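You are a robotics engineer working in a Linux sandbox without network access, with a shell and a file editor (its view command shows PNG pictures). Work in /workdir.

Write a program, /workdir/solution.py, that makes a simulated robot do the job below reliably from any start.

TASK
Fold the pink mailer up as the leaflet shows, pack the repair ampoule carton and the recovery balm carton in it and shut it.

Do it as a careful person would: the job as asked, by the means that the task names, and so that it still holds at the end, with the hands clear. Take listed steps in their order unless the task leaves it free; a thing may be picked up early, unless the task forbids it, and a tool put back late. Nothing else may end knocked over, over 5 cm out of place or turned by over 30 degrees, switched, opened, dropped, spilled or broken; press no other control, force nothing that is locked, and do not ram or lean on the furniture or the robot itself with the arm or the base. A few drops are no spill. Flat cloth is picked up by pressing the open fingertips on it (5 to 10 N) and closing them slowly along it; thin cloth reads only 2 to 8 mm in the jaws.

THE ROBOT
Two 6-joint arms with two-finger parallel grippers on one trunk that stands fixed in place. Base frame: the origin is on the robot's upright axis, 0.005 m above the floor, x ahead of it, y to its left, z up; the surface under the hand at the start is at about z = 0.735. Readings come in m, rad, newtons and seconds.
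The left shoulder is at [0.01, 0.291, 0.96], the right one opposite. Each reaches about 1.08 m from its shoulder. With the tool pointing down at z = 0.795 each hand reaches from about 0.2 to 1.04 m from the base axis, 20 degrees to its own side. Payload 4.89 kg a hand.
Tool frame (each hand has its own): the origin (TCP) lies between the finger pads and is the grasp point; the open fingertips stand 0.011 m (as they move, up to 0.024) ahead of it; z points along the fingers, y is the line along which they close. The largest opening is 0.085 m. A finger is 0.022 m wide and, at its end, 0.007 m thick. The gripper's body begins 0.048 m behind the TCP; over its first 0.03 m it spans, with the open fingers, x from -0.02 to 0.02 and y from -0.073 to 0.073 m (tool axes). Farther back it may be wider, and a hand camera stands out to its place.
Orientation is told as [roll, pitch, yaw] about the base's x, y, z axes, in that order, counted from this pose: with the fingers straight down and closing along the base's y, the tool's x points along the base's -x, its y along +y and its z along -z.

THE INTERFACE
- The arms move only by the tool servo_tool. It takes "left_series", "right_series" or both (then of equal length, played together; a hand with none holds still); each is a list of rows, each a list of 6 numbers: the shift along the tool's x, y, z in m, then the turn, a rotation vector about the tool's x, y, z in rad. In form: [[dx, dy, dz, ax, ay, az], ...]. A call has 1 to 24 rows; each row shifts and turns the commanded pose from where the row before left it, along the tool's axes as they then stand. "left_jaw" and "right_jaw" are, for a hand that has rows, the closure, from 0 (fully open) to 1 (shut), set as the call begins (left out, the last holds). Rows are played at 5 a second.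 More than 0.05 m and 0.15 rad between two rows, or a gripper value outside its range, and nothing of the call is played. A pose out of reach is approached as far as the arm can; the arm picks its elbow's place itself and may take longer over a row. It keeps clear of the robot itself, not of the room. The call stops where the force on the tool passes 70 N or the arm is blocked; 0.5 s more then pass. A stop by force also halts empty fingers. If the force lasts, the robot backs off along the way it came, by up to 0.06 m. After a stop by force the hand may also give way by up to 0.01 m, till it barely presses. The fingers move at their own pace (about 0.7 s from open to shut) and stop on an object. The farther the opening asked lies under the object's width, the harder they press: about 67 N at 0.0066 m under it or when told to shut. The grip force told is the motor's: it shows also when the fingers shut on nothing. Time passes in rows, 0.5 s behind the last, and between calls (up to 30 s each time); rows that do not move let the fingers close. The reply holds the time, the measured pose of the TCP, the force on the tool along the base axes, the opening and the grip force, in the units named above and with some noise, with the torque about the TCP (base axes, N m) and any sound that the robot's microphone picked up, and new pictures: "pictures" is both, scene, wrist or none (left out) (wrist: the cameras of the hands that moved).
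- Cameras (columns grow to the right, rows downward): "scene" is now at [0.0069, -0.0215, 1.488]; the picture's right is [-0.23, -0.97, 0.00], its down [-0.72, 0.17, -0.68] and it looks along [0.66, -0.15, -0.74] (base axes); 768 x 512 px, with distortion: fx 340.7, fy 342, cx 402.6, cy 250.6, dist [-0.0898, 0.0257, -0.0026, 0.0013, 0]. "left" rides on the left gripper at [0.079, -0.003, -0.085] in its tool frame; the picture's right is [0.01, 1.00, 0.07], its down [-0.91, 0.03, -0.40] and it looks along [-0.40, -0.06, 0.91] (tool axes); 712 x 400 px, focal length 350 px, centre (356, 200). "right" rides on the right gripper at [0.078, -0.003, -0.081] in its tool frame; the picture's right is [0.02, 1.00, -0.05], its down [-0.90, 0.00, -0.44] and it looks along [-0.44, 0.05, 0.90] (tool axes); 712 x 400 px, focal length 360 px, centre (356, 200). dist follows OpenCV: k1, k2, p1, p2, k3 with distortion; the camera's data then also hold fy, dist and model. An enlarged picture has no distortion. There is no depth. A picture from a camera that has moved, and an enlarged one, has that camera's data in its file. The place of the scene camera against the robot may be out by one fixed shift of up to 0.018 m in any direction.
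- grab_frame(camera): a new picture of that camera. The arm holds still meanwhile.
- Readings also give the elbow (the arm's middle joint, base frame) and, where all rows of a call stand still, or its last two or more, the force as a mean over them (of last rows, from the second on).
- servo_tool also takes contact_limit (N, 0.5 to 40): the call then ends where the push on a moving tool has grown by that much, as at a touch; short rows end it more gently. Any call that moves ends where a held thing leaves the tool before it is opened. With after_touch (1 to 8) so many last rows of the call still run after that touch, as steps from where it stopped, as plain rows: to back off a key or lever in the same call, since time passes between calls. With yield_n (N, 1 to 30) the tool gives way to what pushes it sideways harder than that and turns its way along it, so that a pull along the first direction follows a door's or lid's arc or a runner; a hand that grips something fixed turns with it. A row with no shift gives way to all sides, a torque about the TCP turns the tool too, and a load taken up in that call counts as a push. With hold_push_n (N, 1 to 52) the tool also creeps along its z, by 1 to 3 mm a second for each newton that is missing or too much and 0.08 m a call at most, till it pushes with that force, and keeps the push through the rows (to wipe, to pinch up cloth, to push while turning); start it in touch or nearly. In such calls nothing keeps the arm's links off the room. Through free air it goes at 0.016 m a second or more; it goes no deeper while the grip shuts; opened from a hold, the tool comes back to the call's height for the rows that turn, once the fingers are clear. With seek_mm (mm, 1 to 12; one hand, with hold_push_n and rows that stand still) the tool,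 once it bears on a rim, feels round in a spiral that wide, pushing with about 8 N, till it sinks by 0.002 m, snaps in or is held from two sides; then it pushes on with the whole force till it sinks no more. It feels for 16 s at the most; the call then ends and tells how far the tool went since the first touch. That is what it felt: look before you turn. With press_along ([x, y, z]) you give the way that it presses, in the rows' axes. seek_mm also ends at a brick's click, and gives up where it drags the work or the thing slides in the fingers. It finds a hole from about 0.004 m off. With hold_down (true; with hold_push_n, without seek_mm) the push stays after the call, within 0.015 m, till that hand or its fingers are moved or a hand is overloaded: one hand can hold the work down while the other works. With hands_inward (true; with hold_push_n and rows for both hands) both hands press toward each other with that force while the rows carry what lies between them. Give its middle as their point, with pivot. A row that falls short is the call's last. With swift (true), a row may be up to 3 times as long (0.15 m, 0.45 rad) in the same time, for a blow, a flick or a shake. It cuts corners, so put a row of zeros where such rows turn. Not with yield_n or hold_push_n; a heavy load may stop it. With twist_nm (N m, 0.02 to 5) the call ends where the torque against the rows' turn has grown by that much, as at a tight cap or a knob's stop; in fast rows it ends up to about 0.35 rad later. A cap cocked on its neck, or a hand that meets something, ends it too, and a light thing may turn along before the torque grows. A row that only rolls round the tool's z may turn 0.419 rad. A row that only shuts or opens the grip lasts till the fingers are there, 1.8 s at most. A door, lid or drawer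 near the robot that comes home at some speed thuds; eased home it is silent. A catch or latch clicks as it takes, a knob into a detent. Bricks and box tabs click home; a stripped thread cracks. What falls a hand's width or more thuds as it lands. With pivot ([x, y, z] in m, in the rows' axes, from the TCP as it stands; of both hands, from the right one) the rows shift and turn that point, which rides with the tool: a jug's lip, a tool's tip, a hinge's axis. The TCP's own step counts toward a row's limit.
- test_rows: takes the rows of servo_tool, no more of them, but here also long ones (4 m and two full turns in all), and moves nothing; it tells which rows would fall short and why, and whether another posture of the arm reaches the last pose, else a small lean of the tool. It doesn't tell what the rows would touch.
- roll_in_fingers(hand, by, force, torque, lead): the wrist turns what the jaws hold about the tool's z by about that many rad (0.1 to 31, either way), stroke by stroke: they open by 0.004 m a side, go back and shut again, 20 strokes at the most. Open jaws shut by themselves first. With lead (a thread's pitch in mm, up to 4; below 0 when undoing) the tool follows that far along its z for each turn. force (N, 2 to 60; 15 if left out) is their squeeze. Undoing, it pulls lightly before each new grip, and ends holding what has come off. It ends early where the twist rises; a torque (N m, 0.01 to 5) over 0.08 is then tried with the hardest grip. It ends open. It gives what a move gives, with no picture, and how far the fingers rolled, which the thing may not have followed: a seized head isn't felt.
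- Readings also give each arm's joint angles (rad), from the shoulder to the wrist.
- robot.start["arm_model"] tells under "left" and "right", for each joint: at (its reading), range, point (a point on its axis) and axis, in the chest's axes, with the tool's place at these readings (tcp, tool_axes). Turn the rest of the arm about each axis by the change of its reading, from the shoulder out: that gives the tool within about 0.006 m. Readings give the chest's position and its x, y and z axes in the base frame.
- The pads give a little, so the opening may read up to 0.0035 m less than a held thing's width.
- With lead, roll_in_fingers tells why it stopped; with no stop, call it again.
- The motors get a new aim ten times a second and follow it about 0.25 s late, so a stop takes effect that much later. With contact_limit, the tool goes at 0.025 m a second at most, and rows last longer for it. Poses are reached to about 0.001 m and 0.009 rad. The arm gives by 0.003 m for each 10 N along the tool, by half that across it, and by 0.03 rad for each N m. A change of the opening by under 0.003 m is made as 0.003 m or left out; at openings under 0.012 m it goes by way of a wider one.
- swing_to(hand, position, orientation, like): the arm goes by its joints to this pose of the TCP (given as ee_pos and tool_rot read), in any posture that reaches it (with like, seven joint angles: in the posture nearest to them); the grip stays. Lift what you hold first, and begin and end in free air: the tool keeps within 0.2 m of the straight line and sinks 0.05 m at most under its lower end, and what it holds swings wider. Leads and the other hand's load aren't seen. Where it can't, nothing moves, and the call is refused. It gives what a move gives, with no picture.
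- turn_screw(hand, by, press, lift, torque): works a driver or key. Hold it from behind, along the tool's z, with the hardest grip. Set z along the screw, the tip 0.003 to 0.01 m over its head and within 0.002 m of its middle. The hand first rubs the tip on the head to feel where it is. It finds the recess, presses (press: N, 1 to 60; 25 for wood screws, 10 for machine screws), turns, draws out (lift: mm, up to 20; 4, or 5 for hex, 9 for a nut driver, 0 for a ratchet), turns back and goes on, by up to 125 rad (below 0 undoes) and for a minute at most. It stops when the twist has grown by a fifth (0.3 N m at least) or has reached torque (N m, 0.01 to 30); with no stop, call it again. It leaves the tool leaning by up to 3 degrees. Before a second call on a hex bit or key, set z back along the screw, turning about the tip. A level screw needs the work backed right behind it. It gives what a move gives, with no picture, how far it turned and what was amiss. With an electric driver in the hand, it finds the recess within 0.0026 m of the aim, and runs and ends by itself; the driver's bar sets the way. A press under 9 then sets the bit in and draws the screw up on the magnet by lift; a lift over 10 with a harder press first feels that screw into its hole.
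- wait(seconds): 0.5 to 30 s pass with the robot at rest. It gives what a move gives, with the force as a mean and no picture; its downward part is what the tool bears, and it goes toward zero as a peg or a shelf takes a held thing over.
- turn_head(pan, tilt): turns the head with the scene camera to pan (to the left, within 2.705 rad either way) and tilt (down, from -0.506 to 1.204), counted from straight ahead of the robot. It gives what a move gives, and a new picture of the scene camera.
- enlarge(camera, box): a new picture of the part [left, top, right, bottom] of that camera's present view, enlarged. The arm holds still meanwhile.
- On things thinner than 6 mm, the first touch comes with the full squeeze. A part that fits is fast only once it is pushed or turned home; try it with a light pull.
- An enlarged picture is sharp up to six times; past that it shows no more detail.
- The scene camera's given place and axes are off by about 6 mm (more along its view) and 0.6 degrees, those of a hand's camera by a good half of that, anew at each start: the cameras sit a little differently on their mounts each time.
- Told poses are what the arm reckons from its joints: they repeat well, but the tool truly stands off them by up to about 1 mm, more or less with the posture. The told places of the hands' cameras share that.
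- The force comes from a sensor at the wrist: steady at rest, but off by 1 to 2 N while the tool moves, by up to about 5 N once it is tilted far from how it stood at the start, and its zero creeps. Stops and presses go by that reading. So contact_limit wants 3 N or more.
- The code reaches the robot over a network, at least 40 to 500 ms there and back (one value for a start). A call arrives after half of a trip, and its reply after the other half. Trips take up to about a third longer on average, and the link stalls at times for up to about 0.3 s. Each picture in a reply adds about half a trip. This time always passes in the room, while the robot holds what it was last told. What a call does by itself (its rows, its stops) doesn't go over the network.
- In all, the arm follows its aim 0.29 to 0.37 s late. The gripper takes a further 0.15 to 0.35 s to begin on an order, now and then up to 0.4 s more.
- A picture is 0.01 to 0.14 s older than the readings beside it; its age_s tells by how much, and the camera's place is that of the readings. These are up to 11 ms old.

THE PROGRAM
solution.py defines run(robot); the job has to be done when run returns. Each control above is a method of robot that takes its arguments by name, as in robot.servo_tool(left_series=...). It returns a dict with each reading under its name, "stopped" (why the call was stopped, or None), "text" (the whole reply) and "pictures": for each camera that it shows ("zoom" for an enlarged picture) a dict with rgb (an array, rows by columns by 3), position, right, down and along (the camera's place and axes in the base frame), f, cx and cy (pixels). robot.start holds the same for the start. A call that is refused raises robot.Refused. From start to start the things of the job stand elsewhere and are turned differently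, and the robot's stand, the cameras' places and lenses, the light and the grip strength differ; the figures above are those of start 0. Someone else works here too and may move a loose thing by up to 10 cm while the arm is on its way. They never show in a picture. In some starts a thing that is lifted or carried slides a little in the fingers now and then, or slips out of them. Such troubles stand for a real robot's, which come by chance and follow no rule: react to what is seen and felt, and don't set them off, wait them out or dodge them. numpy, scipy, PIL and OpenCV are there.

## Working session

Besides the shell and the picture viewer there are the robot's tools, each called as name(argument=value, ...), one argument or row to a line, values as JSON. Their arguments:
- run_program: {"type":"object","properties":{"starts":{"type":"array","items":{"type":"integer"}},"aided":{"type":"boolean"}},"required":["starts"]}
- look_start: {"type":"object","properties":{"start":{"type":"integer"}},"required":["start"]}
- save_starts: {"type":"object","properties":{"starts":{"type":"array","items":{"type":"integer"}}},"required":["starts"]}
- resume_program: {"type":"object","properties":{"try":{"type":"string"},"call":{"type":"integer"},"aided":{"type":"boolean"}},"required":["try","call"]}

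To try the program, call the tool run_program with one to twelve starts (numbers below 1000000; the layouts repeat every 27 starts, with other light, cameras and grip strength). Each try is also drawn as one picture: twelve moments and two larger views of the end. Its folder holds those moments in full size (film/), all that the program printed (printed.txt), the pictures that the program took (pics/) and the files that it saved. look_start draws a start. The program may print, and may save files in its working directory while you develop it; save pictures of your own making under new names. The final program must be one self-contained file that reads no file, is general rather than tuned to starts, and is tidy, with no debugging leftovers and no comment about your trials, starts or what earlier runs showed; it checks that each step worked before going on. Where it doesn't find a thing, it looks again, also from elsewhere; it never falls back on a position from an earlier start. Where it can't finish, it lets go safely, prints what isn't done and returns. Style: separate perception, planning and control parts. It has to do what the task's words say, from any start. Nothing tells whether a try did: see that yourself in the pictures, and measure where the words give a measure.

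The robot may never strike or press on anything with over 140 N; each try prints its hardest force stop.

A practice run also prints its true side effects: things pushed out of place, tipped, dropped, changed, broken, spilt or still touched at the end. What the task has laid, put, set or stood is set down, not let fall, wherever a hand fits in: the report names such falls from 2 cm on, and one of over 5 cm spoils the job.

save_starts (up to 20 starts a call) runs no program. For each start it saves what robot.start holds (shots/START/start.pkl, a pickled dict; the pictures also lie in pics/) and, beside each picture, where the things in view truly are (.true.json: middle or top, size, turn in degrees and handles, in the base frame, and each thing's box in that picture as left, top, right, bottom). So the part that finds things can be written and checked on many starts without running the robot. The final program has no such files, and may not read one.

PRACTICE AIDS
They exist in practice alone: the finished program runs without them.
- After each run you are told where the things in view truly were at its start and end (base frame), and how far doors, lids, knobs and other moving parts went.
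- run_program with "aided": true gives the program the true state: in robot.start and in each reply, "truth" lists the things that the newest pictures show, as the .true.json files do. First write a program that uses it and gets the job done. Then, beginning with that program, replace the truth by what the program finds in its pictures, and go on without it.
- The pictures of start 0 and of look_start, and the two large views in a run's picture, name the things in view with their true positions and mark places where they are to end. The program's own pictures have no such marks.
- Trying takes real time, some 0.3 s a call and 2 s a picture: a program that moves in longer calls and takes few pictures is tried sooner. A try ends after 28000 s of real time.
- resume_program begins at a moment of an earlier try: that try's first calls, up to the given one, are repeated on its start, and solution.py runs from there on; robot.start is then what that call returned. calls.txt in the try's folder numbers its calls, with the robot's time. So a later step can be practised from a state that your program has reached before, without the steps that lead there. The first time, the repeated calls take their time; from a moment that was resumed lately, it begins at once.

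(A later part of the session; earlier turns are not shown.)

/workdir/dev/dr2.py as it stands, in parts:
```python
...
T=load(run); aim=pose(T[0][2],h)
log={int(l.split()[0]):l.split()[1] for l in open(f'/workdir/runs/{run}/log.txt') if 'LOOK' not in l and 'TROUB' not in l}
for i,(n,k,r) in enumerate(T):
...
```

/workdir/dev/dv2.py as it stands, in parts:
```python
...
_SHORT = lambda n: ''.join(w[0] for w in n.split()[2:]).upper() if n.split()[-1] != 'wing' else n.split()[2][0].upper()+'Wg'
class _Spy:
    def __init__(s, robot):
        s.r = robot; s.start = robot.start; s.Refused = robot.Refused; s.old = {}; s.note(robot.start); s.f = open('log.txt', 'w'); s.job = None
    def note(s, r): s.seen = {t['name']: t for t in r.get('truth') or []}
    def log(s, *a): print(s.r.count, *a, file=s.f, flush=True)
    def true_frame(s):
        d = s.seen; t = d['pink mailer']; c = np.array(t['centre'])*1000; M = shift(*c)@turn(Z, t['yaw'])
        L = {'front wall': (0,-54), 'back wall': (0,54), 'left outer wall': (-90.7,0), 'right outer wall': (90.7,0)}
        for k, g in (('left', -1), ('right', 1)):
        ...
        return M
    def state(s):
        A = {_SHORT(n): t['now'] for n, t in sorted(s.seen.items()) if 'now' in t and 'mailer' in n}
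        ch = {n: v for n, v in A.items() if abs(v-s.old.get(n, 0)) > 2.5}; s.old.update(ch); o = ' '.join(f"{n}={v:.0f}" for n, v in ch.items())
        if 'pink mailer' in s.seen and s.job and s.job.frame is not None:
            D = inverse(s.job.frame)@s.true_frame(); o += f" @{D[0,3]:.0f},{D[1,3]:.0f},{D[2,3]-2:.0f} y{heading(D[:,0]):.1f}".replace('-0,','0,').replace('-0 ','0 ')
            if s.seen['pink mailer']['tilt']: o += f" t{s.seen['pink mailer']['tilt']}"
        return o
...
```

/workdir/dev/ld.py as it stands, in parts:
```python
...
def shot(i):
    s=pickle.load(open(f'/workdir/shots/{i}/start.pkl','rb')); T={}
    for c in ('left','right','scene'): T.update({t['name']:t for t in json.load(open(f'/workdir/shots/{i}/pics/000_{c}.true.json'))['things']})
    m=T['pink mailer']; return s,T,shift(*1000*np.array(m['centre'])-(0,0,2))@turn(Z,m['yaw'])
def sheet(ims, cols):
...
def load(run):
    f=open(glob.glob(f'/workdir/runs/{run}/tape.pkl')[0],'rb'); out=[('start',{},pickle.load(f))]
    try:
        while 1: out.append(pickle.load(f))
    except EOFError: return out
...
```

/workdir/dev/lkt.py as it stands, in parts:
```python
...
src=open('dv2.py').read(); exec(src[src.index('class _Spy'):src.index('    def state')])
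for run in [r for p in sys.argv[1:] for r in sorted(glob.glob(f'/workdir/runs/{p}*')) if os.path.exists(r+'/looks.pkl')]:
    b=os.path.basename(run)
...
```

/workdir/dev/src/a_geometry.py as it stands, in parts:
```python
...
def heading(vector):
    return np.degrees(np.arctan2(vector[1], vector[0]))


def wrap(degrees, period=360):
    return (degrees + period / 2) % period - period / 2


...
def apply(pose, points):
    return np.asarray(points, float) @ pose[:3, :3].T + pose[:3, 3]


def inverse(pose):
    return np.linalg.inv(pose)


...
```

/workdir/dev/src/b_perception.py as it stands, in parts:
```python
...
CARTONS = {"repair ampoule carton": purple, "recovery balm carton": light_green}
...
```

View /workdir/pics/m.png

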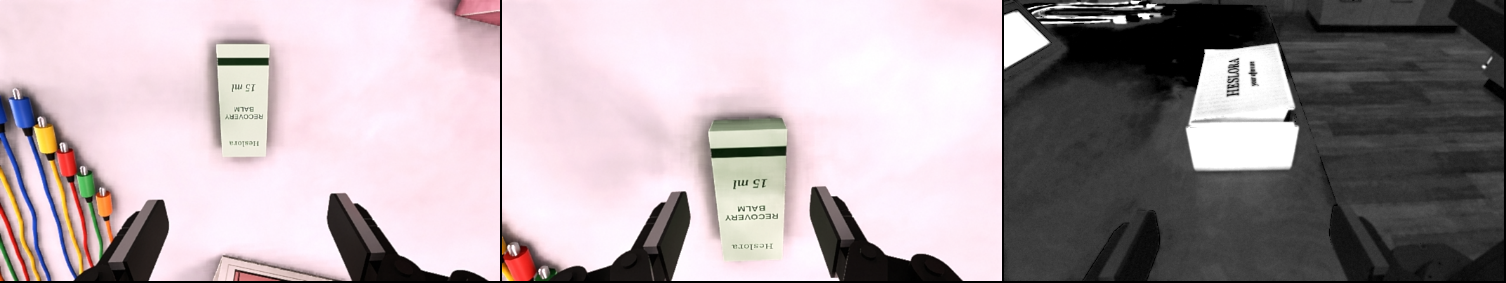

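```bash
cd /workdir/dev; cat > gp.py <<'E'
# gap of packed cartons to the back wall over time
from ld import *
import sys,os,types
src=open('dv2.py').read(); exec(src[src.index('class _Spy'):src.index('    def state')])
for run in [r for p in sys.argv[1:] for r in sorted(glob.glob(f'/workdir/runs/{p}*'))]:
    T=load(os.path.basename(run)); L={int(l.split()[0]):l.split()[1] for l in open(run+'/log.txt') if ':' in l.split()[1]}
    out=''
    for n in CARTONS:
        G=[];ln=0
        for i,(nm,k,r) in enumerate(T):
            if isinstance(r,str): continue
            seen={t['name']:t for t in r.get('truth') or []}
            if n not in seen or 'pink mailer' not in seen: continue
            F=_Spy.true_frame(types.SimpleNamespace(seen=seen)); c=seen[n]; p=apply(inverse(F),1000*np.array(c['centre']))
            ln=ln or 1000*max(c['size'])
            if abs(p[0])<80 and p[2]<25: G.append((L.get(i,'')[:4],52.5-p[1]-ln/2,wrap(c['yaw']-heading(F[:,0]),180)))
        if G: out+=f' | len {ln:.0f} gap '+' '.join(f'{g[1]:.1f}' for g in G[:3])+f' .. {np.mean([g[1] for g in G[3:8]]):.1f} .. {np.mean([g[1] for g in G[-6:]]):.1f} skew {np.mean([g[2] for g in G[-6:]]):.1f}'
    if out: print(run[14:17]+run[-3:],out)
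E
python3 gp.py 064 067 068 073; sed -n '209,224p' ../runs/074_start17/calls.txt | sed 's/ s servo_tool//' | tr '\n' ';'
```

```text
064t27  | len 93 gap 0.4 0.5 0.5 .. 0.7 .. 1.0 skew 0.9 | len 97 gap 1.3 1.2 1.2 .. 1.3 .. 1.8 skew -1.1
064t28  | len 96 gap 0.3 1.1 1.1 .. 0.6 .. 0.5 skew 1.2 | len 101 gap 0.4 -0.3 -0.3 .. -0.4 .. 0.2 skew 0.2
064t30  | len 84 gap 0.3 1.2 1.2 .. 1.3 .. 0.5 skew -0.1 | len 99 gap 0.1 0.2 0.2 .. 0.5 .. 0.3 skew -0.1
064t31  | len 89 gap 0.0 0.0 0.0 .. 0.0 .. 1.2 skew 0.3 | len 99 gap 0.6 0.7 0.7 .. 0.6 .. 1.8 skew -1.7
064t32  | len 89 gap 1.2 2.2 2.2 .. 2.3 .. 1.4 skew 1.2 | len 100 gap -0.1 -0.1 -0.1 .. 0.1 .. 0.1 skew 0.2
067t29  | len 84 gap 0.7 0.8 0.8 .. 0.9 .. 0.3 skew -0.2 | len 90 gap 1.0 1.0 1.1 .. 1.3 .. 0.8 skew -1.2
067t33  | len 95 gap 0.0 0.1 0.1 .. 0.1 .. 1.1 skew -0.1 | len 94 gap 1.1 1.1 1.1 .. 1.4 .. 0.4 skew -0.1
067t34  | len 92 gap 0.7 0.7 0.8 .. 1.2 .. 0.2 skew 0.1 | len 96 gap 0.1 0.0 0.1 .. -0.2 .. -0.1 skew 0.1
067t35  | len 90 gap -0.2 -0.0 -0.0 .. -0.3 .. 0.7 skew 1.0 | len 92 gap 0.0 0.7 0.7 .. 0.3 .. -0.8 skew 0.0
067t36  | len 96 gap -0.1 0.0 -0.0 .. -0.0 .. 0.8 skew 0.1 | len 90 gap 0.1 1.0 1.0 .. 0.7 .. 0.9 skew -0.9
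067t37  | len 90 gap -0.3 -0.2 -0.1 .. 0.5 .. 0.6 skew -0.1 | len 96 gap 1.1 0.9 1.0 .. 1.4 .. 0.9 skew -2.1
067t57  | len 84 gap 1.8 2.8 2.9 .. 2.8 .. 2.8 skew 1.0
068t35  | len 90 gap 0.2 0.7 0.6 .. 0.3 .. -0.4 skew 0.3 | len 92 gap 0.2 -0.0 -0.0 .. -0.0 .. 1.1 skew -2.7
068t38  | len 87 gap -0.1 0.9 1.0 .. 1.0 .. -0.4 skew 0.0 | len 91 gap 0.7 0.7 0.7 .. 1.1 .. 0.4 skew -2.0
068t55  | len 96 gap 1.1 0.9 0.9 .. 0.2 .. 0.4 skew 0.0 | len 101 gap -0.1 0.5 0.5 .. 0.4 .. 0.2 skew -1.0
068t57  | len 84 gap 1.1 0.9 1.0 .. 1.2 .. 0.7 skew 0.9 | len 99 gap 1.0 2.2 2.2 .. 2.2 .. 0.6 skew -0.1
068t61  | len 92 gap -0.2 0.1 0.1 .. 0.1 .. 0.4 skew -0.0 | len 96 gap 0.1 0.8 0.9 .. 1.0 .. 1.2 skew -1.0
068t64  | len 90 gap 0.0 0.2 0.2 .. 0.5 .. 0.5 skew -0.0 | len 96 gap 1.0 1.0 1.0 .. 1.0 .. 0.5 skew -1.0
073t15  | len 91 gap 0.2 0.1 0.1 .. 0.1 .. 0.1 skew -0.2 | len 88 gap -0.2 -0.2 -0.2 .. -0.1 .. 0.4 skew -0.2
073t39  | len 95 gap 0.8 0.7 0.7 .. 0.8 .. 1.4 skew 0.0 | len 92 gap 0.2 0.4 0.4 .. 0.3 .. 1.0 skew 0.0
073t40  | len 85 gap 0.6 0.4 0.4 .. 0.2 .. -0.0 skew 0.2 | len 99 gap 0.6 0.8 0.9 .. 0.7 .. 0.6 skew 0.2
073t41  | len 92 gap 1.1 1.3 1.3 .. 1.0 .. 0.2 skew 0.1 | len 93 gap 0.8 0.7 0.7 .. 0.4 .. 0.4 skew -0.9
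073t43  | len 95 gap 0.7 0.7 0.7 .. 1.3 .. 1.1 skew 1.0 | len 91 gap 0.0 0.1 0.1 .. -0.2 .. 1.7 skew -2.0
073t56  | len 84 gap 0.2 1.3 1.2 .. 1.1 .. 0.2 skew 0.2 | len 90 gap 0.6 0.6 0.5 .. 0.5 .. 0.8 skew 0.2
073t58  | len 89 gap 0.7 1.7 1.7 .. 1.4 .. 1.9 skew 2.0 | len 99 gap 1.4 1.5 1.5 .. 1.7 .. 2.2 skew -2.0
073t59  | len 89 gap 0.8 0.7 0.7 .. 0.4 .. 1.0 skew 0.1 | len 100 gap 0.2 0.2 0.2 .. -0.2 .. 0.6 skew 0.1
209 517.9 s grab_frame;210 520.1;211 522.1;212 523.7;213 525.5;214 530.5;215 532.4;216 536.7;217 538.4;218 540.5;219 543.2;220 543.6 s enlarge;221 544.3 s enlarge;222 548.3;223 550.5;224 552.2;
```

```bash
cd /workdir/dev; ls; wc -l src/*.py; cat mk.sh; cat src/a_geometry.py src/b_model.py
```

```text
cds.py
cev.py
ct.py
cv.py
cw.py
dr.py
dr2.py
dry.py
dry2.py
dv.py
dv2.py
e1.py
e2.py
e3.py
e4.py
e5.py
e6.py
edges.pkl
f1.py
f2.py
f3.py
gp.py
gr.py
ik.py
ld.py
lg.sh
lib.py
lk.py
lk2.py
lk3.py
lkc.py
lke.py
lkt.py
mk.sh
mont.py
ntc.py
old
r.py
rect.py
rp.py
s1.py
sm.sh
src
st.py
sv.py
t.py
t15.py
t17.py
t35.py
t58.py
tape.py
tc.py
top.py
tp.py
x1.py
   74 src/a_geometry.py
   79 src/b_model.py
  382 src/b_perception.py
  308 src/c_planning.py
  124 src/d_control.py
  546 src/e_job.py
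 1513 total
#!/bin/bash
# mk.sh [max troubles] [try:call,try:call..] [rows per call after replay] [stop at call] : logging build;  mk.sh final : clean build
cd /workdir/dev
if [ "$1" = final ]; then cat src/*.py > ../solution.py
else { cat src/*.py dv2.py; echo "MAX_TROUBLES = ${1:-1}"; echo "RESUME = '$2'"; echo "SLOW, STOP = ${3:-24}, ${4:-99999}"; cat tape.py; } > ../solution.py; fi
python3 -m py_compile ../solution.py
"""Folds the pink mailer, packs the two cartons in it and shuts it. Lengths are in mm, angles in degrees."""

import re
from collections import namedtuple
from contextlib import suppress
from functools import partial

import cv2
import numpy as np
from scipy import ndimage
from scipy.optimize import least_squares
from scipy.spatial.transform import Rotation

# ============================================================================
# Geometry
# ============================================================================

U, V, Z = np.eye(3)
LEFT, RIGHT = -1, 1
FRONT, BACK = -1, 1
SIDES = (LEFT, RIGHT)
HAND = {LEFT: "left", RIGHT: "right"}


class Failure(Exception):
    """A step that could not be made to work."""


def both(value):
    return dict.fromkeys(SIDES, value)


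def sin(degrees):
    return np.sin(np.radians(degrees))


def cos(degrees):
    return np.cos(np.radians(degrees))


def heading(vector):
    return np.degrees(np.arctan2(vector[1], vector[0]))


def wrap(degrees, period=360):
    return (degrees + period / 2) % period - period / 2


def shift(x=0.0, y=0.0, z=0.0):
    pose = np.eye(4)
    pose[:3, 3] = x, y, z
    return pose


def turn(axis, degrees, about=(0, 0, 0)):
    pose = np.eye(4)
    pose[:3, :3] = cv2.Rodrigues(np.radians(degrees) * np.asarray(axis, float))[0]
    pose[:3, 3] = about - pose[:3, :3] @ about
    return pose


def apply(pose, points):
    return np.asarray(points, float) @ pose[:3, :3].T + pose[:3, 3]


def inverse(pose):
    return np.linalg.inv(pose)


def sweep(start, end, step=7.0):
    """Values from just after start up to end, at most step apart."""
    return np.linspace(start, end, int(np.ceil(abs(end - start) / step)) + 1)[1:]


# ============================================================================
# The mailer
# ============================================================================
# Its frame: the origin on the table under the floor's middle, u to the right, v towards the lid.

SKIN = 1.5                  # half the card's thickness
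HALF_DEPTH = 54.0           # to the creases of the front and back walls
HALF_WIDTH = 90.7           # to the creases of the outer walls
WALL = 63.0
RIM = WALL + SKIN
LID = 105.0
EAR_CREASE = 87.5
WING_CREASE = 79.2
TUCK_REST = 54              # what the tuck flap keeps of its fold
TUCKED = 60                 # the lid's angle from which its tuck flap is behind the front wall

Panel = namedtuple("Panel", "parent crease axis outline")


def cut_panels():
    """The flat blank: each panel with the panel it hangs on, its crease and its outline."""
    def panel(parent, crease, axis, outline, mirror=(1, 1)):
        flat = np.array([crease, *outline], float) * mirror
        points = np.column_stack([flat, np.full(len(flat), SKIN)])
        return Panel(parent, points[0], axis, points[1:])

    def whole(half):
        return half + [(-u, v) for u, v in reversed(half)]

    def strip(start, end, half):
        return [(start, -half), (end, -half), (end, half), (start, half)]

    wall = whole([(87.5, 54), (87.5, 117)])
    tuck = whole([(75.5, 222), (75.5, 259), (72.5, 269), (65.5, 276), (56, 278.5)])
    ear = [(87.5, 56.5), (137.5, 56.5), (137.5, 99.5), (112, 114), (87.5, 116)]
    wing = [(79.2, 118.5), (93, 122), (105, 129), (120, 143), (133.3, 164), (133.3, 196), (79.2, 215)]
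    inner = [(160.7, -51), (221.5, -48), (221.5, 48), (160.7, 51)]
    panels = {
        "floor": panel(None, (0, 0), U, strip(-90.7, 90.7, 54)),
        "front": panel("floor", (0, 54), -U, wall, (1, -1)),
        "back": panel("floor", (0, 54), U, wall),
        "lid": panel("back", (0, 117), U, whole([(80.5, 117), (80.5, 222)])),
        "tuck": panel("lid", (0, 222), U, tuck),
    }
    for side, name in HAND.items():
        axis, mirror = -side * V, (side, 1)
        panels.update({
            name + " front ear": panel("front", (87.5, 0), axis, ear, (side, -1)),
            name + " back ear": panel("back", (87.5, 0), axis, ear, mirror),
            name + " wing": panel("lid", (79.2, 0), axis, wing, mirror),
            name + " outer": panel("floor", (90.7, 0), axis, strip(90.7, 153.7, 55), mirror),
            name + " top": panel(name + " outer", (153.7, 0), axis, strip(153.7, 160.7, 51), mirror),
            name + " inner": panel(name + " top", (160.7, 0), axis, inner, mirror),
        })
    return panels


PANELS = cut_panels()


def faces(folds, eye=None):
    """The panels' outlines with the creases folded by these angles: in mid card, or as an eye sees them."""
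    placed, outlines = {None: np.eye(4)}, []
    for name, panel in PANELS.items():
        placed[name] = placed[panel.parent] @ turn(panel.axis, folds.get(name, 0), panel.crease)
        towards = 0 if eye is None else np.sign(apply(inverse(placed[name]), eye)[2])
        outlines.append(apply(placed[name], panel.outline + towards * SKIN * Z))
    return outlines


def corners_at(frame, folds, eye=None):
    return apply(frame, np.vstack(faces(folds, eye)))


def with_lid_at(folds, lid):
    """The folds with the lid either sprung open or held down by its tuck flap inside the box."""
    return {**folds, "lid": lid, "tuck": TUCK_REST if lid < TUCKED else 179 - lid}
```

```bash
cd /workdir/dev; cat src/c_planning.py src/d_control.py
```

```text
# ============================================================================
# Planning
# ============================================================================
# Poses of the tool in the mailer's frame, written for the right hand and mirrored for the left.

OPEN, SHUT = 85.0, 0.0
ORIGIN, TIP, HEEL, TOE = (0, 0, 0), (0, 0, 24), (-11, 0, 24), (11, 0, 24)
PAD = 6.5


def finger_reach(opening):
    """How far the fingertips stand ahead of the tool's origin."""
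    return np.sqrt(57.49 ** 2 - (opening / 2 - 5.7) ** 2) - 33.1


def tool(out=0.0, front=0.0, spin=90.0):
    """An attitude: pointing down, with the camera spun from the robot's side (0) to the other
    hand's (90), then leaning out to the hand's own side and to the front."""
    down = np.eye(4)
    down[:3, :3] = np.column_stack([-V, -U, -Z])
    return turn(U, front) @ turn(V, out) @ turn(Z, -spin) @ down


def put(point, attitude, tip):
    """The pose with that attitude whose own point tip lies at point."""
    return shift(*point) @ attitude @ shift(*-np.asarray(tip, float))


def touch(point, normal, attitude):
    """The pose in which the shut fingertips touch a surface at that point."""
    facing = attitude[:3, :3].T @ normal
    half = np.array([TOE[0], PAD])
    contact = -half * np.clip(facing[:2] / 0.3, -1, 1)
    overlap = half @ np.abs(facing[:2]) + contact @ facing[:2]
    return put(point + overlap * normal, attitude, (*contact, TIP[2]))


def for_hand(side, pose):
    return np.diag([side, 1, 1, 1]) @ pose @ np.diag([1, side, 1, 1])


def arc(pose_at, *angles, step=7.0):
    """The poses along a fold that runs through these angles."""
    return [pose_at(angle) for start, end in zip(angles, angles[1:]) for angle in sweep(start, end, step)]


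SHOULDER = np.array([60.0, -420.0, 960.0])
HAND_LENGTH, WRIST_OFFSET, WRIST_LINK, LONGEST_STRETCH = 242.0, 134.0, 100.0, 805.0


def stretch(side, pose):
    """How far a pose in the base frame takes the forearm's end from the shoulder."""
    wrist = pose[:3, 3] - HAND_LENGTH * pose[:3, 2] - SHOULDER * (1, side, 1)
    azimuth = heading(wrist) - side * np.degrees(np.arcsin(min(1, WRIST_OFFSET / np.hypot(*wrist[:2]))))
    plane = np.array([(cos(azimuth), sin(azimuth), 0), Z])
    ahead, up = plane @ pose[:3, 2]
    return np.linalg.norm(plane @ wrist - WRIST_LINK * np.array([-up, ahead]) / np.hypot(ahead, up))


def within_reach(side, pose, pivot=TIP):
    """The pose, leaned about a point of its own towards the robot as far as the arm needs it."""
    axis = np.cross(pose[:3, 2], (1, 0, 0))
    for lean in range(40):
        leaned = turn(axis / np.linalg.norm(axis), lean, apply(pose, pivot)) @ pose
        if stretch(side, leaned) < LONGEST_STRETCH:
            break
    return leaned


PARKED = put((300, -60, 180), tool(15, spin=0), TIP)
OVERVIEW = put((150, -60, 310), tool(15, spin=0), TIP)
SIDE_VIEW = put((210, 60, 270), tool(45), TIP)
LID_VIEW = put((210, 0, 110), tool(70), TIP)
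LOOKOUTS = (PARKED, shift(20, 110, 60) @ PARKED, OVERVIEW, shift(120, 0, 80) @ PARKED)


# --- Sliding the blank until its front wall overhangs the table

EDGE_DISTANCE = 70.0
NOTCH = (137.5 + PAD, 55 + TOE[0])      # of fingertips in the corner between an ear and a side flap
NOTCH_SLACK = 5.0


def on_side_flap(height):
    return put((125, 0, height), tool(20), HEEL)


def pushing_end(side, way):
    """The edge by which a side flap has to be pushed for the blank to go that way."""
    return BACK if apply(way, side * NOTCH[0] * U)[1] < 0 else FRONT


def by_notch(end, height):
    return put((NOTCH[0] + NOTCH_SLACK, end * (NOTCH[1] + NOTCH_SLACK), height), tool(spin=0), TIP)


def into_notch(side, end):
    return shift(-side * (NOTCH_SLACK - 1), -end * NOTCH_SLACK)


def work_place(edge, obstacles):
    """The place on the table's edge, and a later turn, that leave room for the hands and suit both arms."""
    def cost(choice):
        place = choice[0] @ turn(Z, choice[1])
        spots = [apply(inverse(place), obstacle) for obstacle in obstacles]
        crowding = [np.interp(v, (70, 150, 300), (345, 270, 220)) - abs(u) for u, v, _ in spots]
        straining = [stretch(side, place @ for_hand(side, farthest)) - LONGEST_STRETCH for side in SIDES]
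        return np.sum(np.square([*np.maximum(crowding + straining, 0), 0.08 * place[1, 3], 0.5 * choice[1]]))

    farthest = shift(70, 20) @ behind_wing(-25)
    places = [edge @ shift(along, EDGE_DISTANCE) for along in range(-150, 151, 10)]
    return min(((place, yaw) for place in places for yaw in range(-15, 16, 3)), key=cost)


# --- Back wall

FROM_FRONT = turn(Z, 15) @ tool(front=60, spin=0)


def on_overhang(height):
    return put((30, -104, height), FROM_FRONT, TOE)


def on_floor(height):
    return put((-10, -20, height), FROM_FRONT, TOE)


def under_tuck(angle):
    """Beyond the wing the blank rests on the fingertip alone, too flat to slide off the table."""
    raised = turn(U, angle, (0, HALF_DEPTH, SKIN))
    return touch(apply(raised, (48, 246, 0)), -raised[:3, 2], tool(64))


# --- Front wall, by which the mailer is also held

WALL_GAP = 30.0
BACKED_OFF = shift(z=-64)   # coming and going along the fingers, the knuckles pass outside a folded wing
FRONT_WALL_REST = 58        # the most that it keeps of its fold when let go


def on_floor_from_side(height):
    return put((10, -10, height), tool(30, spin=0), (0, -PAD, TIP[2]))


def under_front_wall(angle):
    point = apply(turn(U, -angle, (0, -HALF_DEPTH, SKIN)), (25, -104, 0))
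    return put(point, turn(Z, 30) @ tool(front=45, spin=0), HEEL)


def on_front_wall(angle):
    upright = put((45, -HALF_DEPTH, RIM - 4), tool(50), ORIGIN)
    return turn(U, 90 - angle, (0, -HALF_DEPTH, SKIN)) @ upright


# --- Ears

EARS_GAP = 26.0


def behind_ear(end, wall, angle, radius=38.0):
    """The hand swerves as the ear nears its wall, so that the knuckles clear that wall."""
    outside = 11 * cos(angle) - radius * sin(angle)
    height = max(24, (23 + outside * cos(wall)) / sin(wall))
    upright = (EAR_CREASE + radius * cos(angle) + SKIN * sin(angle), end * (HALF_DEPTH + outside), height)
    point = apply(turn(U, end * (wall - 90), (0, end * HALF_DEPTH, SKIN)), upright)
    return put(point, turn(Z, -end * np.interp(angle, (70, 150), (0, 27))) @ tool(45), TOE)


def on_ears(back_ear, back_wall, radius=61.0):
    """One fingertip on each ear of a side; the back one draws its ear and the back wall upright."""
    angle = back_wall - np.interp(back_wall, (70, 90), (53, 56.5))
    point = (np.interp(back_wall, (70, 78, 90), (EAR_CREASE + 30 * cos(back_ear), 87, 85)),
             HALF_DEPTH - radius * sin(angle), SKIN + radius * cos(angle))
    return put(point, tool(15), (0, EARS_GAP / 2 + PAD, finger_reach(EARS_GAP)))


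# --- Side walls

LOWER_PAD, UPPER_NAIL = (0, -OPEN / 2, finger_reach(OPEN)), (0, PAD, TIP[2])


def scoop(u, height, blade=LOWER_PAD):
    """A fingertip as a shovel: the lower one of the open hand, or the upper one of the shut hand."""
    return put((u, 0, height), tool(45, spin=0), blade)


def under_side_flap(angle, radius=112.0, blade=LOWER_PAD):
    return scoop(HALF_WIDTH + radius * cos(angle) + SKIN * sin(angle), SKIN + radius * sin(angle), blade)


ROLL_GAP = 56.0
SQUEEZED = 9.9              # the opening at which outer wall, ears and inner wall lie tight
# Opening, height and lean, such that the inner fingertip hardly slides on the wall that it turns.
PINCHES = ((43, 38, 0), (32, 28, 0), (32, 16, 0), (26, 17, 0), (20, 17, 1), (14.2, 20, 2), (11.1, 24, -1), (8, 24, -1))


def over_wall_top(angle, radius=47.0):
    """The inner finger pushes nearly end on, as an open finger curls under a load on its back."""
    point = (HALF_WIDTH - 7 * sin(angle / 2) - radius * sin(angle) + 8.5 * cos(angle), 0,
             RIM + 7 * cos(angle / 2) + radius * cos(angle) + 8.5 * sin(angle))
    return put(point, tool(np.clip(85 - angle, 0, 50), spin=0), (0, ROLL_GAP / 2 + 5, finger_reach(ROLL_GAP) - 5))


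def round_rolled_wall(angle):
    """The outer finger raises an outer wall whose inner wall already leans over the ears."""
    point = (HALF_WIDTH + 52 * cos(angle) + 2 * sin(angle), 0, SKIN + 52 * sin(angle) - 2 * cos(angle))
    return put(point, tool(55, spin=0), (0, -ROLL_GAP / 2, finger_reach(ROLL_GAP)))


def astride_side_wall(gap, height, lean):
    """The outer finger lies against the outer wall while the inner one closes in."""
    return put((HALF_WIDTH + 2, 0, height), tool(lean, spin=0), (0, -gap / 2, finger_reach(gap)))


def rocking(gap):
    """Leaning out, the inner finger takes the load off tabs that stick on the floor."""
    return arc(partial(astride_side_wall, gap, 20), 0, np.clip(1.5 * gap - 13, 3, 8), 0, step=1.5)


def on_wall_top(height):
    return put((84, 0, height), tool(spin=0), TIP)


# --- Cartons (in the carton's frame, the same for both hands)

SLANTS = (0, 22, -15)       # of the line of sight, to get away from glare


def carton_view(side, carton, slant):
    in_sight = (33, 0, 134)
    above = put(ORIGIN, tool(front=slant, spin=0), in_sight)
    return inverse(carton.frame) @ within_reach(side, carton.frame @ above, in_sight)


def carton_grip(side, carton):
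    upright = put((0, -14, 5), tool(spin=0), (0, 0, finger_reach(carton.width)))
    return inverse(carton.frame) @ within_reach(side, carton.frame @ upright)


def berth(side, carton, push, height):
    """A carton's place against the back wall, rolled so that the knuckles clear the side wall."""
    place = shift(side * 35, HALF_DEPTH - SKIN - carton.length / 2 + push, height)
    return place @ turn(V, -side * 13, (-side * carton.width / 2, 0, 0))


# --- Lid

WING_GAP, WING_PINCH = 70.0, 10.0
TUCK_GAP, TUCK_PINCH = 50.0, 34.0
TUCK_FOLD = 116.0           # just enough to pass the front wall: the flap's spring is what keeps the lid shut
TUCK_LED = 62.0             # the lid's angle up to which the finger on the tuck flap clears the front wall


def on_lid_side(back=0.0):
    return put((57, HALF_DEPTH, 128), tool(55), TIP) @ shift(z=-back)


def behind_wing(angle):
    point = (WING_CREASE + 40 * cos(angle) + 6 * sin(angle), HALF_DEPTH - 40 * sin(angle) + 6 * cos(angle), RIM + 50)
    return put(point, tool(65), (0, -WING_GAP / 2 - 3, finger_reach(WING_GAP) - 4))


def astride_lid(gap):
    return put((48, HALF_DEPTH + SKIN, RIM + 50), tool(65), (0, gap / 2, finger_reach(gap) - 4))


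def along_lid(lean):
    return np.array([0, -sin(lean), cos(lean)])


def off_lid(lean):
    return np.array([0, cos(lean), sin(lean)])


def lid_point(lid, radius):
    return (0, HALF_DEPTH, RIM) + radius * along_lid(lid)


def on_tuck(tuck):
    return touch(lid_point(0, LID) + 45 * along_lid(tuck) + SKIN * off_lid(tuck), off_lid(tuck), tool(55, spin=0))


def behind_box(gap):
    return touch((55, HALF_DEPTH + SKIN + gap, 38), V, turn(Z, 10) @ tool(62, spin=0))


def astride_tuck(lid, front=0.0, tuck=TUCK_FOLD):
    """One fingertip on the lid. Leaning with the lid, the other holds the tuck flap folded."""
    point = lid_point(lid, LID + 35 * cos(tuck) + SKIN) + SKIN * off_lid(lid) - 30 * U
    return put(point, tool(30, front), (HEEL[0], TUCK_PINCH / 2, finger_reach(TUCK_PINCH)))


def over_tuck(lid, tuck):
    """The front fingertip rides down on the tuck flap without sliding, the other stays clear behind the lid."""
    point = lid_point(lid, LID) + 35 * along_lid(lid + tuck) + (SKIN + max(0, PAD * cos(tuck))) * off_lid(lid + tuck)
    return put(point - 30 * U, tool(30, lid), (HEEL[0], -TUCK_GAP / 2, finger_reach(TUCK_GAP)))


def beside_box(gap, tilt=0.0):
    level = touch((HALF_WIDTH + SKIN + gap, -38, 40), U, tool(60, 14))
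    return turn(U, -tilt, (0, HALF_DEPTH + SKIN, 0)) @ level


def clear_of_edge(frame, edge, margin=18.0):
    corners = apply(inverse(edge) @ frame, PANELS["floor"].outline)
    return shift(*edge[:3, 1] * max(0, margin - corners[:, 1].min())) @ frame


# ============================================================================
# Control
# ============================================================================

TOOL_AT_ZERO = np.diag([-1.0, 1.0, -1.0])
MAX_ROWS = 24


class Arms:
    """Moves both hands through poses in the base frame and keeps the newest readings."""

    def __init__(self, robot):
        self.robot = robot
        self.reading = robot.start
        self.aim = {side: self.pose(side) for side in SIDES}
        self.clicks = 0

    def pose(self, side):
        pose = shift(*1000 * np.array(self.reading[HAND[side] + "_ee_pos"]))
        told = Rotation.from_euler("xyz", self.reading[HAND[side] + "_tool_rot"])
        pose[:3, :3] = told.as_matrix() @ TOOL_AT_ZERO
        return pose

    def force(self, side):
        return np.array(self.reading[HAND[side] + "_force"])

    def opening(self, side):
        return 1000 * self.reading[HAND[side] + "_width"]

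    def squeeze(self, side):
        return self.reading[HAND[side] + "_grasp_force"]

    def move(self, paths, jaws=None, step=45.0, rest=0, carrying=False, **options):
        """Play one pose or a list of poses per hand, at most step mm a row; jaws are openings in mm.

        Returns False if a touch that was asked for ended the move.
        """
        jaws = jaws or {}
        tracks = self._interpolate({**{side: self.aim[side] for side in jaws}, **paths}, step, rest)
        while any(len(track) > 1 for track in tracks.values()):
            order = {HAND[side] + "_series": self._rows(track[:MAX_ROWS + 1]) for side, track in tracks.items()}
            order.update({HAND[side] + "_jaw": float(1 - gap / OPEN) for side, gap in jaws.items()})
            self.reading = self.robot.servo_tool(**order, **options)
            stop, text = self.reading["stopped"], self.reading["text"]
            self.clicks += "".join(re.findall("heard:.*", text)).count("click")
            if stop:
                row = int(re.search(r"row (\d+)", stop + " row 1").group(1))
                ahead = {**self.aim, **{side: track[min(row, len(track) - 1):] for side, track in tracks.items()}}
                self.aim = {side: self.pose(side) for side in SIDES}
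                if "contact_limit" in options and "changed" in stop:
                    return False
                if carrying or "left the tool" not in stop:
                    raise Failure("a move " + stop)
                # Card that springs away from the pads also counts as having left the tool.
                tracks = self._interpolate(ahead, step, rest)
                continue
            for side, track in tracks.items():
                tracks[side] = track = track[min(MAX_ROWS, len(track) - 1):]
                self.aim[side] = self.pose(side) if HAND[side] + " hand out of reach" in text else track[0]
            for side, track in tracks.items():
                if np.linalg.norm(track[0][:3, 3] - self.aim[side][:3, 3]) > 30:
                    raise Failure(f"the {HAND[side]} hand cannot reach its place")
                track[0] = self.aim[side]
        return True

    def _interpolate(self, paths, step, rest):
        paths = {side: [within_reach(side, pose) for pose in np.reshape(path, (-1, 4, 4))]
                 for side, path in paths.items()}
        tracks = {side: [self.aim[side]] for side in paths}
        for index in range(max(map(len, paths.values()), default=0)):
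            legs, count = {}, 1
            for side, path in paths.items():
                leg = inverse(tracks[side][-1]) @ path[min(index, len(path) - 1)]
                spin = Rotation.from_matrix(leg[:3, :3]).as_rotvec(degrees=True)
                legs[side] = tracks[side][-1], leg[:3, 3], spin
                size = max(np.linalg.norm(leg[:3, 3]) / step, np.linalg.norm(spin) / 8)
                count = max(count, int(np.ceil(size - 1e-6)))
            for side, (start, way, spin) in legs.items():
                tracks[side] += [start @ shift(*way * part) @ turn(spin, part)
                                 for part in np.arange(1, count + 1) / count]
        return {side: track + track[-1:] * rest for side, track in tracks.items()}

    @staticmethod
    def _rows(track):
        legs = [inverse(before) @ after for before, after in zip(track, track[1:])]
        return [np.r_[leg[:3, 3] / 1000, Rotation.from_matrix(leg[:3, :3]).as_rotvec()].round(7).tolist()
                for leg in legs]

    def shed_drift(self, sides):
        """Rows are relative, so their small errors add up; hands in free air tell where the aim really is."""
        for side in sides:
            self.aim[side] = shift(*(self.pose(side) - self.aim[side])[:3, 3]) @ self.aim[side]

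    def set_jaws(self, jaws, rest=0):
        self.move({}, jaws, rest=rest)

    def grip_gently(self, side, width):
        """Close on a frail thing of known width, and farther only while the squeeze is too light."""
        for more in (5.5, 2.0, -2.9, -6.1, -9.3):
            self.set_jaws({side: width + more}, rest=2)
            if self.squeeze(side) > 6:
                return True
        return False

    def lift(self, sides, height, **options):
        return self.move({side: shift(z=height) @ self.aim[side] for side in sides}, **options)

    def press_down(self, sides, force):
        """From 4 mm above a surface, press on it with that force and with none along it."""
        self.lift(sides, 0, rest=2)
        zero = {side: self.force(side) for side in sides}
        self.lift(sides, -6.5, step=2.5, rest=2)
        for _ in range(5):
            goals = {}
            for side in sides:
                felt = self.force(side) - zero[side]
                if abs(felt[2] - force) > max(0.15 * force, 2) or np.hypot(*felt[:2]) > 2.5:
                    along = felt[:2] * force / max(felt[2], force / 4)
                    goals[side] = shift(*0.25 * along, 0.4 * (felt[2] - force)) @ self.aim[side]
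            if not goals:
                return
            self.move(goals, step=3, rest=2)
```

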